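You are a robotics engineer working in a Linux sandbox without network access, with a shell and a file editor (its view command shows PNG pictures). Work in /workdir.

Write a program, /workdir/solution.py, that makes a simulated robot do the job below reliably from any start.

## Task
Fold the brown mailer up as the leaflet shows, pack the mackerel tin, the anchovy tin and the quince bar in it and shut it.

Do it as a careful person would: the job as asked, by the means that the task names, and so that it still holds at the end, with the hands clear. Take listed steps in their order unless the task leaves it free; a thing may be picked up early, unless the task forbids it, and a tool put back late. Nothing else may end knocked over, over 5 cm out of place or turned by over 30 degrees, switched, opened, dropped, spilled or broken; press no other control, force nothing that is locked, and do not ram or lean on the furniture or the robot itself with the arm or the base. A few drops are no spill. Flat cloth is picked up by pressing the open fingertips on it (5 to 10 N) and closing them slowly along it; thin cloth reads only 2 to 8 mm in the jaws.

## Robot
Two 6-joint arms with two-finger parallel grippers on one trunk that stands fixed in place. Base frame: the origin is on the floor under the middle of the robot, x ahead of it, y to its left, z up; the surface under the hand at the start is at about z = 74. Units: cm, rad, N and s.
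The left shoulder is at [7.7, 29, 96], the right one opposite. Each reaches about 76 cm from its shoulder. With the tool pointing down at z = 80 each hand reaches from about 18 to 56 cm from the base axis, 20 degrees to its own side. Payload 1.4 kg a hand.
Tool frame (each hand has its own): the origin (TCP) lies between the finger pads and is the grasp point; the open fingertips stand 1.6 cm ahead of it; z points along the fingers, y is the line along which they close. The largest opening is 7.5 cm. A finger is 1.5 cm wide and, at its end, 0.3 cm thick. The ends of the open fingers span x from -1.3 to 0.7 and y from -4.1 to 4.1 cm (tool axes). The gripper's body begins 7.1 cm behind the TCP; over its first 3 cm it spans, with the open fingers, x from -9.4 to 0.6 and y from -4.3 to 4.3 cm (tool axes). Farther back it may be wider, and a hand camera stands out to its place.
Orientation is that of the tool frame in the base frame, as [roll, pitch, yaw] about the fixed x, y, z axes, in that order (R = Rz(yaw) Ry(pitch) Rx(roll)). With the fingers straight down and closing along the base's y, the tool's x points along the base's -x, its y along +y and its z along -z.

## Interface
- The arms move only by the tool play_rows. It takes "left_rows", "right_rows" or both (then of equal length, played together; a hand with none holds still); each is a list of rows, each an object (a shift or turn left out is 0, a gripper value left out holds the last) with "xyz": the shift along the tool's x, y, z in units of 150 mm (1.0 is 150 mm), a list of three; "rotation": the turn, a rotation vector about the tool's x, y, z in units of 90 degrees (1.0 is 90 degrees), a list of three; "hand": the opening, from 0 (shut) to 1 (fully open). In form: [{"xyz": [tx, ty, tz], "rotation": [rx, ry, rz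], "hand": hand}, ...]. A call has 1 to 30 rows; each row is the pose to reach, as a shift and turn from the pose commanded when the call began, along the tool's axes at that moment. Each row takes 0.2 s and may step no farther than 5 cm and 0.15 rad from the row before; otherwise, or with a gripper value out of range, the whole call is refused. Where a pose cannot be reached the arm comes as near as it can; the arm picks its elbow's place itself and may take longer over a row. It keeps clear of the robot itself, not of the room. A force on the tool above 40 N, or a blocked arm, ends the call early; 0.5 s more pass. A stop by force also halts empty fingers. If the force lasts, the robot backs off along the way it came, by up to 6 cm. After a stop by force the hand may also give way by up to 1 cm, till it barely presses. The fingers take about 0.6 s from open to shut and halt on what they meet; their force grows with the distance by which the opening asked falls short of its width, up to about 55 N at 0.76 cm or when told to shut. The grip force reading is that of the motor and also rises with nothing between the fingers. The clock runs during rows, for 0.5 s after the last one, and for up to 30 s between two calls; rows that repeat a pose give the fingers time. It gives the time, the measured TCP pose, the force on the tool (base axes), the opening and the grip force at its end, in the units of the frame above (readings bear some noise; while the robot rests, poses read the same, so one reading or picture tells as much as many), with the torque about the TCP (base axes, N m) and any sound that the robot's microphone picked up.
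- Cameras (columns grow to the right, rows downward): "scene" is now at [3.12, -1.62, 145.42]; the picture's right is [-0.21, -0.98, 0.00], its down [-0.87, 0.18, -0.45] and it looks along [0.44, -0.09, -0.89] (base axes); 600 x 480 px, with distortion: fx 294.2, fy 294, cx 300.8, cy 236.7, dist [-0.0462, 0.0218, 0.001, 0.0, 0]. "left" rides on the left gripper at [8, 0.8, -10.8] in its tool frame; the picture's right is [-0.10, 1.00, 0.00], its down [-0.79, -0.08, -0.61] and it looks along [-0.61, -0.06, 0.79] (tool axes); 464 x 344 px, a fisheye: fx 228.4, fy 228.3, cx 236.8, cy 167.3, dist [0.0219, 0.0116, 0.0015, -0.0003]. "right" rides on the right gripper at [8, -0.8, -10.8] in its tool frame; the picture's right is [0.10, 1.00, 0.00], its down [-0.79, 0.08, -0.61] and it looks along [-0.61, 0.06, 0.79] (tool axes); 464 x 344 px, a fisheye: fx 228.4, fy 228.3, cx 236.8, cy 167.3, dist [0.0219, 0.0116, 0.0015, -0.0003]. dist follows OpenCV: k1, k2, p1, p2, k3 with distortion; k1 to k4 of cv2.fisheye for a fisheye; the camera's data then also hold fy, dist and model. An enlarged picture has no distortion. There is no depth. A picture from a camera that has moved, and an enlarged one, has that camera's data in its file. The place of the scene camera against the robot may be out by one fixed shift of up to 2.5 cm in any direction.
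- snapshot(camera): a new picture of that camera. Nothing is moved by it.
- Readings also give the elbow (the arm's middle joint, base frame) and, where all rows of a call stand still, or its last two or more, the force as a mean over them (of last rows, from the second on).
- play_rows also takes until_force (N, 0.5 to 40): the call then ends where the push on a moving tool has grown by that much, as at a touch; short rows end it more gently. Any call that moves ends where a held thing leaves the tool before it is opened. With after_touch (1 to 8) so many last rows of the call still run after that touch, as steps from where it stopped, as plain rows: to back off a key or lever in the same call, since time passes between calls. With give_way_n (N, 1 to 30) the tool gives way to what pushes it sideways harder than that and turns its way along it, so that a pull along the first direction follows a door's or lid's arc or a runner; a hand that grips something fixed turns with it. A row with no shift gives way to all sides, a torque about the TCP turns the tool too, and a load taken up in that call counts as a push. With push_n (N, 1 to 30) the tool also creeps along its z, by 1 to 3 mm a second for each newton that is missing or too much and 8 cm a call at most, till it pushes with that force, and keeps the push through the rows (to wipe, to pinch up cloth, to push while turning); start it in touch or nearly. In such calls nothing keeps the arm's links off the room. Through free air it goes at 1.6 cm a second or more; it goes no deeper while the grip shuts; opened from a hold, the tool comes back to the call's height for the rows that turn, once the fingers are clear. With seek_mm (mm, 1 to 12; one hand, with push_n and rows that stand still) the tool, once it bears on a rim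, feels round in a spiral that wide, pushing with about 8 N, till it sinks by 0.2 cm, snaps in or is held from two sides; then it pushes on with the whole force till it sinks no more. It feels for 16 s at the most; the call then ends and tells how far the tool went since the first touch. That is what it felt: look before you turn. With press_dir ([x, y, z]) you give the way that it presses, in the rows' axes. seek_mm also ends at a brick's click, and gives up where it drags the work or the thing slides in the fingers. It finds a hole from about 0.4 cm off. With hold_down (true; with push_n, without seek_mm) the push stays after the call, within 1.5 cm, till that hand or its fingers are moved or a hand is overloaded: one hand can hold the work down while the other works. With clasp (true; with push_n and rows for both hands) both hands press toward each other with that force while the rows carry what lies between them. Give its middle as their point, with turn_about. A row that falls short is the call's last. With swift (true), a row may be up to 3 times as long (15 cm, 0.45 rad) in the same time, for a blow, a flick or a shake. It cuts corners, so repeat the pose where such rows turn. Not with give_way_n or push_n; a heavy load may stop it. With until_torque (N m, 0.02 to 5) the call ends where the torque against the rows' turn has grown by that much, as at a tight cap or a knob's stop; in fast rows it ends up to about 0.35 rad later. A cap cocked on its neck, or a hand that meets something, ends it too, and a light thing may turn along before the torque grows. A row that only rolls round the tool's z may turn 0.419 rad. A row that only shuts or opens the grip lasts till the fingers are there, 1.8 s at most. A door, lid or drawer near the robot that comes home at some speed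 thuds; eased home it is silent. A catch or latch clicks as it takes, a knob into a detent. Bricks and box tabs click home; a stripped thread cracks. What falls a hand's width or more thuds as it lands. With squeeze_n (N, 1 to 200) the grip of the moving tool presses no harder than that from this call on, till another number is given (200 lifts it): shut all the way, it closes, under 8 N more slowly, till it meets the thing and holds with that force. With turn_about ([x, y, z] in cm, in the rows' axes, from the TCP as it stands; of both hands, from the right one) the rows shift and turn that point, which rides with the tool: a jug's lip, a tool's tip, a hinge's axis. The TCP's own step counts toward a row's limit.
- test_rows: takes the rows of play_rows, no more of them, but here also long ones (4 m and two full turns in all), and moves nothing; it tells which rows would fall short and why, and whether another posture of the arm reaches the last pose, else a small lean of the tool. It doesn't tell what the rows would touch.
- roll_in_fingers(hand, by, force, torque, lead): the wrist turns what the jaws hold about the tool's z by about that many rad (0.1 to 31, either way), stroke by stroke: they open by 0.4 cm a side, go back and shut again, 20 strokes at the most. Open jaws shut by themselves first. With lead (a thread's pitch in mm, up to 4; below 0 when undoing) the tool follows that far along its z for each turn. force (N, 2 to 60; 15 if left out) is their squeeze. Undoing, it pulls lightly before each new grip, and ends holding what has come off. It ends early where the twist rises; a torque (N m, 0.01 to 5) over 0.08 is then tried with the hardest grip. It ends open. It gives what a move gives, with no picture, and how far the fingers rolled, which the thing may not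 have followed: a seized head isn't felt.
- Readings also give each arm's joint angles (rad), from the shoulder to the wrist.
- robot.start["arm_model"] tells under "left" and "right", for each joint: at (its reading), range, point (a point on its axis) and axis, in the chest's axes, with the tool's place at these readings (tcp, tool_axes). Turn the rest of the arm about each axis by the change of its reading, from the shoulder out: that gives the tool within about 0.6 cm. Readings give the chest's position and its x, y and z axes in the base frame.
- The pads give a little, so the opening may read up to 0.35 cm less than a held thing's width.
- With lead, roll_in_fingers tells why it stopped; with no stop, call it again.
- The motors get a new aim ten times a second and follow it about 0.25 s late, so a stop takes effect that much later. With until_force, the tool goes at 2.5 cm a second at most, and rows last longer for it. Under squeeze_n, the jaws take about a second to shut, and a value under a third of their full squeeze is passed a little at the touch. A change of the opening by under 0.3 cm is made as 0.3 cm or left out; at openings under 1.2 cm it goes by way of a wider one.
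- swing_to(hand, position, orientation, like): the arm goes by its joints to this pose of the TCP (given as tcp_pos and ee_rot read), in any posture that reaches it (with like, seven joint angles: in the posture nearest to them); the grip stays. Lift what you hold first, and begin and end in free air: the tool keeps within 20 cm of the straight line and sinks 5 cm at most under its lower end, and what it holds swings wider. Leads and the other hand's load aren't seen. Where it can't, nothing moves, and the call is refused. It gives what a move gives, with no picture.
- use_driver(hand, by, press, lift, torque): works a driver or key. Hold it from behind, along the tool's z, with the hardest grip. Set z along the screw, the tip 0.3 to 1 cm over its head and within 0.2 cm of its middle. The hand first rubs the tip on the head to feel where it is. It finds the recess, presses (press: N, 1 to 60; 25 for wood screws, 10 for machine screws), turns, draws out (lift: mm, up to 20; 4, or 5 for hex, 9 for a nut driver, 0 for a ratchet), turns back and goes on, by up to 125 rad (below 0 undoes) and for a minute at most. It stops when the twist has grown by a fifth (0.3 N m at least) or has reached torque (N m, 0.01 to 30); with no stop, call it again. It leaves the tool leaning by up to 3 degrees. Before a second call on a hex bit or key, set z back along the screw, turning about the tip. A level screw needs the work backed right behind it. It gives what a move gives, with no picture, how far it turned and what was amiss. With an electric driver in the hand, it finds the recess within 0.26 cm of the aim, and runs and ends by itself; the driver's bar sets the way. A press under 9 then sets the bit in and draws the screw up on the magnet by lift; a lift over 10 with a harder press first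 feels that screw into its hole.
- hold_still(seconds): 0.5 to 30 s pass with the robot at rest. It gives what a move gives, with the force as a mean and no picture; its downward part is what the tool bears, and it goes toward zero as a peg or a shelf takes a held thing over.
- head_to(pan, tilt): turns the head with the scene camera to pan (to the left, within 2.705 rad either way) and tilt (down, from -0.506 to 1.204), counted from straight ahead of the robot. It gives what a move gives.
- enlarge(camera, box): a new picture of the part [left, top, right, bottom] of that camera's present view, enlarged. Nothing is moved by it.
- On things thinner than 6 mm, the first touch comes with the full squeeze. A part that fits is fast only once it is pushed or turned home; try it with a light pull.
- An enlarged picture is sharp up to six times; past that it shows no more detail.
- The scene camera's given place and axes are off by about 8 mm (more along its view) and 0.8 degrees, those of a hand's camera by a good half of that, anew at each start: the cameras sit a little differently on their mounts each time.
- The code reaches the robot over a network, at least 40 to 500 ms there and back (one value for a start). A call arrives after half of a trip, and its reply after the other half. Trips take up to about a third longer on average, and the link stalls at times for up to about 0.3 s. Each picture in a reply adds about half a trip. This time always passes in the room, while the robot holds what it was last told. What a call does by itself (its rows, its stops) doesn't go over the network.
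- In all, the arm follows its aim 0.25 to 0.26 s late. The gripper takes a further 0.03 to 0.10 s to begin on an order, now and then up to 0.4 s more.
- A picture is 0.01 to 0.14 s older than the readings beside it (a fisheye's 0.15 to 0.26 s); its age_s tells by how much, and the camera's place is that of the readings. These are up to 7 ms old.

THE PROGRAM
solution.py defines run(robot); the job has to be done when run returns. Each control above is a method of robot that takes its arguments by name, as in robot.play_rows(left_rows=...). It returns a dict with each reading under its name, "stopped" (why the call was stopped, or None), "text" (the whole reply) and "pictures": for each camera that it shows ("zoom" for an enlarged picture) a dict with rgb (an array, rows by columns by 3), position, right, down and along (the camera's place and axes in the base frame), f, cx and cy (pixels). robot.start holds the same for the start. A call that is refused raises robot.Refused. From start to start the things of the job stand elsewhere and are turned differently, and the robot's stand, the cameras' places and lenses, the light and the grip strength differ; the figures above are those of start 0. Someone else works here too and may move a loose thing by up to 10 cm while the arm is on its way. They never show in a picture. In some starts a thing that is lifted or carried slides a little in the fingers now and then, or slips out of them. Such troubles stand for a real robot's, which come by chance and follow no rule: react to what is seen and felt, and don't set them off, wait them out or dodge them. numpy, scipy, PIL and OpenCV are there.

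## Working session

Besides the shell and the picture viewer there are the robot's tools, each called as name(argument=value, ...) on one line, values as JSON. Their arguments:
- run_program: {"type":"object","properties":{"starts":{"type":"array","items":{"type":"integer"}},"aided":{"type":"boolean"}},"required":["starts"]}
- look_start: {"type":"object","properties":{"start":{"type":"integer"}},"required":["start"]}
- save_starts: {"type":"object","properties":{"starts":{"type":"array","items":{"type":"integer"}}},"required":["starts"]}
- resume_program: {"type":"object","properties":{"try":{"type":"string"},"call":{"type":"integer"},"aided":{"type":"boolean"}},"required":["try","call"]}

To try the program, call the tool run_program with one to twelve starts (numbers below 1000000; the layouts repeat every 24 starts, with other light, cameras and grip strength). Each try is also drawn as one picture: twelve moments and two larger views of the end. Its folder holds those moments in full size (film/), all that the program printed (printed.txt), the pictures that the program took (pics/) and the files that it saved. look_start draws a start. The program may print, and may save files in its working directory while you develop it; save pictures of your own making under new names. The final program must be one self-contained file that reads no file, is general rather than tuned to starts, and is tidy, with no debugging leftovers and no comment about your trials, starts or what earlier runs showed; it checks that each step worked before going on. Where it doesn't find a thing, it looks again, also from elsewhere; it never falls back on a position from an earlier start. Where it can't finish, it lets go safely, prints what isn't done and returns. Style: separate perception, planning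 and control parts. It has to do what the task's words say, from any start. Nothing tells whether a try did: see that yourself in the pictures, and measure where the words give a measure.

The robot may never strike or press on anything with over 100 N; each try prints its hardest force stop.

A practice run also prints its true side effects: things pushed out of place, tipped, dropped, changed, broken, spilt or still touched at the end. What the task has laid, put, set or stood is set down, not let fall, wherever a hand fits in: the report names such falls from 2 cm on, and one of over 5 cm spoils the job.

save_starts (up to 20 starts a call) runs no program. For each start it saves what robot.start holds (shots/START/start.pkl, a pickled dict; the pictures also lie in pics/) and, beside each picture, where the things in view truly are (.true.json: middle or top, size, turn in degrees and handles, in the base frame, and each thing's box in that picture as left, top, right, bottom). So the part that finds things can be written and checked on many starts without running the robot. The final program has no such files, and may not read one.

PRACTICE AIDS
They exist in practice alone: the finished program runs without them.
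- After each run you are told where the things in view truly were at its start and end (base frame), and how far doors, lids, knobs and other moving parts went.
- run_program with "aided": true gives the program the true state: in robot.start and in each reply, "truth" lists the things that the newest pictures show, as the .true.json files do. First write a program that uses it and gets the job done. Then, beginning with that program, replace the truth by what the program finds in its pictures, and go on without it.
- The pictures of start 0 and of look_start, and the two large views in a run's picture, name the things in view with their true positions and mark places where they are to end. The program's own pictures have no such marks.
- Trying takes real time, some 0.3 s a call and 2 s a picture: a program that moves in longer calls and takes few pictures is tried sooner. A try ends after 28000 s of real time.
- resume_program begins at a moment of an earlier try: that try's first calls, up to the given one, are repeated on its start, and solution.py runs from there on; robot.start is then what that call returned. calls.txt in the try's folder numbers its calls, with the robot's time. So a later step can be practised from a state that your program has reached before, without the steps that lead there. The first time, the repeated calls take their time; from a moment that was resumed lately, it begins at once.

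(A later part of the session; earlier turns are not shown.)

```bash
cd /workdir && ls -la src dev && wc -l src/*.py
```

```text
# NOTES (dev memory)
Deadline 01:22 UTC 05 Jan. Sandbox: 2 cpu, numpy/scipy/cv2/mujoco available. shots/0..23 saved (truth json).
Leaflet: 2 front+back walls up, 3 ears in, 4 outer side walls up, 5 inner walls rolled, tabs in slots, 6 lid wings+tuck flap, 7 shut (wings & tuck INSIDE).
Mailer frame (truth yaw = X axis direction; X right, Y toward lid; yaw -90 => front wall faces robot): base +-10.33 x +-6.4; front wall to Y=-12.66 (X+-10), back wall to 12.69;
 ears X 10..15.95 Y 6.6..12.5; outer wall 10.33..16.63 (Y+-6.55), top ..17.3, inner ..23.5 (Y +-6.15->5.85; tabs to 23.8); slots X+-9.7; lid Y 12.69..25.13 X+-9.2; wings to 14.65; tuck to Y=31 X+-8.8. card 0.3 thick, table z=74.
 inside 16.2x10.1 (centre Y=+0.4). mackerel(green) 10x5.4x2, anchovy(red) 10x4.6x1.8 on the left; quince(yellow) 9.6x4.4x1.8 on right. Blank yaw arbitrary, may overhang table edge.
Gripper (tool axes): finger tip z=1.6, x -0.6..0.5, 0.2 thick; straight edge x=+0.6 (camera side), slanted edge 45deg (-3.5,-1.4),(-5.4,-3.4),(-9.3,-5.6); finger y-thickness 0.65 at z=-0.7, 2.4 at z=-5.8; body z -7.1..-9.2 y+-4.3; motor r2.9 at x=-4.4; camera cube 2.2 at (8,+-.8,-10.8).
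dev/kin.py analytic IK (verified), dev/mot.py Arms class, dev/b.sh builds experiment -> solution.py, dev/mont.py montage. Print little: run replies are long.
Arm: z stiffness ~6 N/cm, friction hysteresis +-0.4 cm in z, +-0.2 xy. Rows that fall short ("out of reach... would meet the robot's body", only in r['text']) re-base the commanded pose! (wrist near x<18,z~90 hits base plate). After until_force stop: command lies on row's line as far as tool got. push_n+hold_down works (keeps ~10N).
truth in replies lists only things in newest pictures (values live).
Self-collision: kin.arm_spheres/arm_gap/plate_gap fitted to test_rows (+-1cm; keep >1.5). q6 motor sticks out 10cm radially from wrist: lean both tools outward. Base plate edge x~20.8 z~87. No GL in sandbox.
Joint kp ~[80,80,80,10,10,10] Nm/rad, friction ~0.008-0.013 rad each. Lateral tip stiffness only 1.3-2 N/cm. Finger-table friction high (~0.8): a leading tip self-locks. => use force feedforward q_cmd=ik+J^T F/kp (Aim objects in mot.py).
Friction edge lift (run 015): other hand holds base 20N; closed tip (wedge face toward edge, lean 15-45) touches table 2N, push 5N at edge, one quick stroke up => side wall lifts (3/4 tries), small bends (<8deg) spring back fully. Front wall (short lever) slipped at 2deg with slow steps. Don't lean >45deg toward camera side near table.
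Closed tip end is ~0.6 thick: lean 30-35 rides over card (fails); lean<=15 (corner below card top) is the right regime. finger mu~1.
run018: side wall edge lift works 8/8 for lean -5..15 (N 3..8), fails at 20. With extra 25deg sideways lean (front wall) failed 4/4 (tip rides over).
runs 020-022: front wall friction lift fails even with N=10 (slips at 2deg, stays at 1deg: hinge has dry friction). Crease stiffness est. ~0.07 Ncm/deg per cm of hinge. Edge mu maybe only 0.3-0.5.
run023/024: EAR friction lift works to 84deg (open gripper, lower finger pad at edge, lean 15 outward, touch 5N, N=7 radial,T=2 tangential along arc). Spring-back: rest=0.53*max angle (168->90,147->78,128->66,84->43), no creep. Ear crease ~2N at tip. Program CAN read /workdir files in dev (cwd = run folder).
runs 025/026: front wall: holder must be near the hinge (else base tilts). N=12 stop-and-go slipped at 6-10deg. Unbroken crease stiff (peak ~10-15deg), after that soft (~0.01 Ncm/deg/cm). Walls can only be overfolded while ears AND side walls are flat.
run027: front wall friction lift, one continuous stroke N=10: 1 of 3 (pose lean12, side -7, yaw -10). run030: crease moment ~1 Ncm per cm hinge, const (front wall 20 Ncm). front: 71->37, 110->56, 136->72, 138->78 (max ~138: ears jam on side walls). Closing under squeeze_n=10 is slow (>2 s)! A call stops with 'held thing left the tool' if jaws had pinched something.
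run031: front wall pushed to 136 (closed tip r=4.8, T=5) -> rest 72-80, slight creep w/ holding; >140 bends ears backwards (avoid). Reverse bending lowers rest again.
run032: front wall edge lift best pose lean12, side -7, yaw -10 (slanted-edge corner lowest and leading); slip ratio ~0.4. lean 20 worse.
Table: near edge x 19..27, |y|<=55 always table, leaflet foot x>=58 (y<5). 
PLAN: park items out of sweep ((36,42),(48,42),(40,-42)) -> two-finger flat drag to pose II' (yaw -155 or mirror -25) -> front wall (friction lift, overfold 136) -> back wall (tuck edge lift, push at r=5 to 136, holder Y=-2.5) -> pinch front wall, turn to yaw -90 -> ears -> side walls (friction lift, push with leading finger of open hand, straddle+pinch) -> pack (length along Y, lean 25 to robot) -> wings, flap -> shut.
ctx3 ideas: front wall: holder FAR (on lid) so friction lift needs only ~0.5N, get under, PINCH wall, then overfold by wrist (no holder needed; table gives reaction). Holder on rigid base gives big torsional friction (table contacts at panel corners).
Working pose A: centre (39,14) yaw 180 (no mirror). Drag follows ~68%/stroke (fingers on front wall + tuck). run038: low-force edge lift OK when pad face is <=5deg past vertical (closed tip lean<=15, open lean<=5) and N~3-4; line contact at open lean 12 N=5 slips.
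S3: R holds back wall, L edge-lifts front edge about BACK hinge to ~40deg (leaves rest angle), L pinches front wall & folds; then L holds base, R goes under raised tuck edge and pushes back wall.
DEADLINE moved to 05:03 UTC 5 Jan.
run040 edge-lift battery: OPEN gripper lower pad, lean 8..14 with skew (side 7, yaw 10, either sign) 16/16; closed tip unreliable.
run043: WORKS: edge_lift (open, N=8, tool barely rotating) to 54deg -> B rest 9; pinch front wall at lean 45 (grip reads 0.26 vs 0 empty), wrist-fold to 133 -> rest 67. Blank then tips onto lid side (base tilted 14). dev/s1.py has the steps; ck()/load() checkpoints in util.py; dev/mock.py x y yaw = offline reach check.
dev:
total 140
drwxr-xr-x  2 agent agent  4096 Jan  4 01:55 .
drwxr-xr-x 10 agent agent  4096 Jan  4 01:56 ..
-rwxr-xr-x  1 agent agent   144 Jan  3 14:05 b.sh
-rw-r--r--  1 agent agent   420 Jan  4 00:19 e1.py
-rw-r--r--  1 agent agent   283 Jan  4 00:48 e2.py
-rw-r--r--  1 agent agent  1109 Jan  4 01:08 e3.py
-rw-r--r--  1 agent agent  1500 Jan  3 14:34 e4.py
-rw-r--r--  1 agent agent   777 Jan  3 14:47 e5.py
-rw-r--r--  1 agent agent  1173 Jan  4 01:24 ed.py
-rw-r--r--  1 agent agent  4846 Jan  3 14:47 kin.py
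-rwxr-xr-x  1 agent agent   276 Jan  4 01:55 lg
-rw-r--r--  1 agent agent  1220 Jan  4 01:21 loc.py
-rw-r--r--  1 agent agent  7405 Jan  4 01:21 log.py
-rwxr-xr-x  1 agent agent   371 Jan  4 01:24 many.sh
-rw-r--r--  1 agent agent  2131 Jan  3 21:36 mock.py
-rw-r--r--  1 agent agent  1514 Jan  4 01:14 model.py
-rw-r--r--  1 agent agent   632 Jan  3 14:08 mont.py
-rw-r--r--  1 agent agent  5506 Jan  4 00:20 mot.py
-rw-r--r--  1 agent agent  8392 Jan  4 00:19 s1.py
-rw-r--r--  1 agent agent  1511 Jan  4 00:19 s2.py
-rw-r--r--  1 agent agent  2536 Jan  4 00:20 s3.py
-rw-r--r--  1 agent agent  5361 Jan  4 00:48 s4.py
-rw-r--r--  1 agent agent 16058 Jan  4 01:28 sim.py
-rw-r--r--  1 agent agent  4107 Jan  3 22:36 util.py
-rw-r--r--  1 agent agent  2047 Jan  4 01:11 view.py

src:
total 104
drwxr-xr-x  2 agent agent  4096 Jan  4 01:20 .
drwxr-xr-x 10 agent agent  4096 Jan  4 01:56 ..
-rw-r--r--  1 agent agent 10505 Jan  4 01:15 0_base.py
-rw-r--r--  1 agent agent 14925 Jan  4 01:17 1_percep.py
-rw-r--r--  1 agent agent 32954 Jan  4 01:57 3_plan.py
-rw-r--r--  1 agent agent 12848 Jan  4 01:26 4_arms.py
-rw-r--r--  1 agent agent 11841 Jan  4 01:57 5_job.py
-rwxr-xr-x  1 agent agent    98 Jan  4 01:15 b.sh
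  260 src/0_base.py
  293 src/1_percep.py
  647 src/3_plan.py
  258 src/4_arms.py
  241 src/5_job.py
 1699 total
```

```bash
cd /workdir && cat src/0_base.py
```

```text
"""Folds the brown mailer as its leaflet shows, packs two tins and a quince bar in it and shuts it.

The parts are: models (mailer, goods, arms), perception (pictures to poses), planning (poses to
moves) and control (playing the moves, checking each step, trying again).
Lengths are in cm, forces in N, angles in degrees and joint angles in rad.
"""
import itertools
import math
from dataclasses import dataclass, field, replace

import cv2
import numpy as np
from scipy.ndimage import gaussian_filter1d
from scipy.optimize import least_squares
from scipy.spatial.transform import Rotation


class Mishap(Exception):
    """Something did not go as planned."""


# ======================================================================================
# Models
# ======================================================================================

UP = np.array([0.0, 0.0, 1.0])
TABLE = 74.0
CARD = 0.3
SIDE = {'left': 1, 'right': -1}
OTHER = {'left': 'right', 'right': 'left'}


def unit(vector):
    return np.asarray(vector, float) / np.linalg.norm(vector)


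def wrap(angle):
    return (angle + 180) % 360 - 180


def cos_sin(angle):
    return math.cos(math.radians(angle)), math.sin(math.radians(angle))


def level(heading):
    return np.array([*cos_sin(heading), 0.0])


def heading_of(vector):
    return math.degrees(math.atan2(vector[1], vector[0]))


def turned(x=0.0, y=0.0, z=0.0):
    """The rotation that a rotation vector stands for."""
    return cv2.Rodrigues(np.radians([float(x), float(y), float(z)]))[0]


def turn_vector(rotation):
    return np.degrees(Rotation.from_matrix(rotation).as_rotvec())


def ramp(value, low, high):
    return np.clip((value - low) / (high - low), 0, 1)


# ---- The goods

@dataclass(frozen=True)
class Good:
    name: str
    colour: str
    length: float
    width: float
    height: float
    squeeze: float


MACKEREL = Good('mackerel tin', 'green', 10.0, 5.4, 2.0, 18)
ANCHOVY = Good('anchovy tin', 'red', 10.0, 4.6, 1.8, 18)
QUINCE = Good('quince bar', 'yellow', 9.6, 4.4, 1.8, 4.5)
GOODS = (MACKEREL, ANCHOVY, QUINCE)


# ---- The mailer. Its own frame lies in the middle of its base, x to the right, y toward the lid.

@dataclass(frozen=True)
class Panel:
    parent: str
    hinge: tuple
    axis: tuple
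    outline: list


def cut_pattern():
    """The panels as they lie on the flat blank, parents first, outlines anticlockwise."""
    def mirrored(half):
        return half + [(-x, y) for x, y in half[::-1]]

    panels = {
        'base': Panel('', (0, 0, 0), (1, 0, 0), mirrored([(10.33, -6.4), (10.33, 6.4)])),
        'front': Panel('base', (0, -6.4, 0), (-1, 0, 0), mirrored([(10, -12.66), (10, -6.4)])),
        'back': Panel('base', (0, 6.4, 0), (1, 0, 0), mirrored([(10, 6.4), (10, 12.69)])),
        'lid': Panel('back', (0, 12.69, 0), (1, 0, 0), mirrored([(9.2, 12.69), (9.2, 25.13)])),
        'flap': Panel('lid', (0, 25.13, 0), (1, 0, 0), mirrored([(8.8, 25.13), (8.8, 29.2), (8.3, 30.5), (7, 31)])),
    }
    ear = [(10, 6.75), (15.95, 6.75), (15.95, 11), (13.4, 12.3), (10, 12.5)]
    wing = [(9.2, 13), (11.2, 13.55), (12.75, 15), (14, 16.7), (14.65, 18.6), (14.65, 22.8), (9.2, 24.7)]
    for side, m in (('right', 1), ('left', -1)):
        for name, parent, outline in (
                ('front ear', 'front', [(x, -y) for x, y in ear[::-1]]),
                ('back ear', 'back', ear),
                ('wing', 'lid', wing),
                ('outer', 'base', [(10.33, -6.55), (16.63, -6.55), (16.63, 6.55), (10.33, 6.55)]),
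                ('top', f'{side} outer', [(16.63, -6.15), (17.3, -6.15), (17.3, 6.15), (16.63, 6.15)]),
                ('inner', f'{side} top', [(17.3, -6.15), (23.5, -5.85), (23.5, 5.85), (17.3, 6.15)])):
            panels[f'{side} {name}'] = Panel(parent, (m * outline[0][0], 0, 0), (0, -m, 0),
                                             [(m * x, y) for x, y in outline[::m]])
    return panels


PANELS = cut_pattern()
CREASES = list(PANELS)[1:]
PIVOT = np.array([0.0, 5.3, 0.0])  # the middle of the smallest circle round the blank
BLANK_RADIUS = 26.5


class Mailer(dict):
    """The mailer's place (x, y, z, yaw, tilt about its x) and the angle of each crease."""

    def __missing__(self, key):
        return 0.0

    def but(self, changes):
        return Mailer({**self, **changes})

    @property
    def pose(self):
        return np.array([self['x'], self['y'], self['yaw']])

    def placements(self):
        """For each panel, the rotation and shift that take it from the flat blank into the room."""
        placed = {'base': (turned(z=self['yaw']) @ turned(x=self['tilt']),
                           np.array([self['x'], self['y'], TABLE + CARD / 2 + self['z']]))}
        for name in CREASES:
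            panel = PANELS[name]
            rotation, shift = placed[panel.parent]
            bent = rotation @ turned(*np.multiply(panel.axis, self[name])) if self[name] else rotation
            placed[name] = bent, shift + (rotation - bent) @ panel.hinge
        return tuple(np.array(part) for part in zip(*placed.values()))


def distance_to_blank(point):
    """How far a point of the mailer's frame lies outside the flat blank."""
    spot = float(point[0]), float(point[1])
    return -max(cv2.pointPolygonTest(np.float32(panel.outline), spot, True) for panel in PANELS.values())


# ---- The arms

JOINT_LOW = np.array([-2.583, -1.535, 0.34, -1.535, 0.035, -2.059])
JOINT_HIGH = np.array([3.019, 2.059, 3.054, 1.535, 3.106, 2.059])
JOINT_STIFFNESS = np.array([8000.0, 8000, 8000, 1000, 1000, 1000])  # N cm per rad
UPPER_ARM, FOREARM, FOREARM_BEND, WRIST, HAND, CRANK = 26.4, 25.22, 0.24, 7.39, 16.63, 4.42
FINGERTIP = np.array([0.0, 0.0, 1.6])
FULL_OPENING = 7.5
BODY_EDGE = (20.8, 87.0)  # x and z of the front edge of the plate that carries the arms


def shoulder(hand):
    return np.array([6.0, 30.0 * SIDE[hand], 96.0])


def leaning(tilt, toward, camera):
    """Fingers down, camera on the side `camera`, and then the hand tilted toward the heading `toward`."""
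    upright = np.column_stack([level(camera), level(camera - 90), -UP])
    return turned(*tilt * level(toward + 90)) @ upright


def inverse_kinematics(hand, position, rotation):
    """Joint angles with the elbow up, or None where the arm is too short."""
    side, along = SIDE[hand], rotation[:, 2]
    wrist = position - HAND * along - CRANK * rotation[:, 0] - shoulder(hand)
    swing = heading_of(wrist)
    radial, across = level(swing), level(swing + 90)
    pitch = math.atan2(along @ radial, along[2]) % (2 * math.pi)
    out = wrist @ radial - 2.0 - WRIST * math.sin(pitch)
    height = wrist[2] - WRIST * math.cos(pitch)
    cosine = (out ** 2 + height ** 2 - UPPER_ARM ** 2 - FOREARM ** 2) / (2 * UPPER_ARM * FOREARM)
    if abs(cosine) > 1:
        return None
    bend = math.acos(cosine)
    lift = math.atan2(out, height) - math.atan2(FOREARM * math.sin(bend), UPPER_ARM + FOREARM * cosine)
    unrolled = np.cross(across, radial * math.sin(pitch) + UP * math.cos(pitch))
    roll = math.atan2(rotation[:, 0] @ np.cross(along, unrolled), rotation[:, 0] @ unrolled)
    return np.array([-side * math.radians(swing), lift, bend + FOREARM_BEND, pitch - lift - bend - FOREARM_BEND,
                     math.pi / 2 + side * math.asin(np.clip(along @ across, -1, 1)), -side * roll])


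def joint_chain(hand, joints):
    """The six joint axes, a point on each, and the tool's position and rotation."""
    side = SIDE[hand]
    swing = -side * math.degrees(joints[0])
    radial, across = level(swing), level(swing + 90)
    upper, fore, link = (radial * math.sin(pitch) + UP * math.cos(pitch)
                         for pitch in np.cumsum(joints[1:4]) - (0, FOREARM_BEND, 0))
    points = shoulder(hand) + np.cumsum([0 * UP, 2 * radial, UPPER_ARM * upper, FOREARM * fore, WRIST * link, 0 * UP], 0)
    along = link * math.sin(joints[4]) - side * across * math.cos(joints[4])
    unrolled = np.cross(across, link)
    camera = unrolled * math.cos(joints[5]) - side * np.cross(along, unrolled) * math.sin(joints[5])
    axes = np.array([-side * UP, across, across, across, -side * unrolled, -side * along])
    return axes, points, points[-1] + HAND * along + CRANK * camera, np.column_stack([camera, np.cross(along, camera), along])


def forward_kinematics(hand, joints):
    return joint_chain(hand, joints)[2:]


def joint_margin(joints):
    return -1.0 if joints is None else min((joints - JOINT_LOW).min(), (JOINT_HIGH - joints).min())


def arm_spheres(hand, joints, opening=FULL_OPENING):
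    """Centres and radii of spheres that cover a whole arm."""
    axes, (_, top, elbow, wrist, knuckle, _), position, rotation = joint_chain(hand, joints)
    link = unit(knuckle - wrist)
    out = np.cross(link, axes[1])
    rods = [((x, -3.2, -8.1), (x, 3.2, -8.1), 0.9) for x in (-0.6, -4.4, -8.2)]
    rods += [((-4.4, 0, -10), (-4.4, 0, -18), 2.5), ((8, 0, -10.8), (0, 0, -11.3), 1.2)]
    for sign in (1, -1):
        tip, root = (0, sign * (opening / 2 + 0.1), 1.3), sign * (opening / 2 + 1)
        rods += [(tip, (x, root, -5), 0.4) for x in (0, -3, -6)] + [((-0.5, root, -6), (-8.3, root, -6), 0.8)]
    rods = [(position + rotation @ start, position + rotation @ end, radius) for start, end, radius in rods]
    rods += [(knuckle + 0.9 * out + 1.3 * link, knuckle + 6.9 * out + 1.3 * link, 3.3), (wrist, wrist, 4.9),
             (wrist + 2.9 * out, knuckle + 4.1 * out, 3.0), (top, elbow, 4.0),
             (wrist, elbow + 6 * np.cross(unit(wrist - elbow), axes[1]), 4.0)]
    return np.vstack([np.linspace(start, end, 8) for start, end, _ in rods]), np.repeat([rod[2] for rod in rods], 8)


def body_gap(centres, radii):
    """The least distance of a hand's spheres from the robot's plate."""
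    return (np.hypot(np.maximum(centres[:, 0] - BODY_EDGE[0], 0), centres[:, 2] - BODY_EDGE[1]) - radii).min()


@dataclass
class ArmErrors:
    """How an arm truly differs from its readings."""
    hand: str
    offsets: np.ndarray = field(default_factory=lambda: np.zeros(6))
    shift: np.ndarray = field(default_factory=lambda: np.zeros(3))
    camera: np.ndarray = field(default_factory=lambda: np.zeros(6))

    def true_pose(self, joints):
        position, rotation = forward_kinematics(self.hand, joints + self.offsets)
        return position + self.shift, rotation

    def joints_for(self, position, rotation):
        joints = inverse_kinematics(self.hand, position - self.shift, rotation)
        return None if joints is None else joints - self.offsets
```

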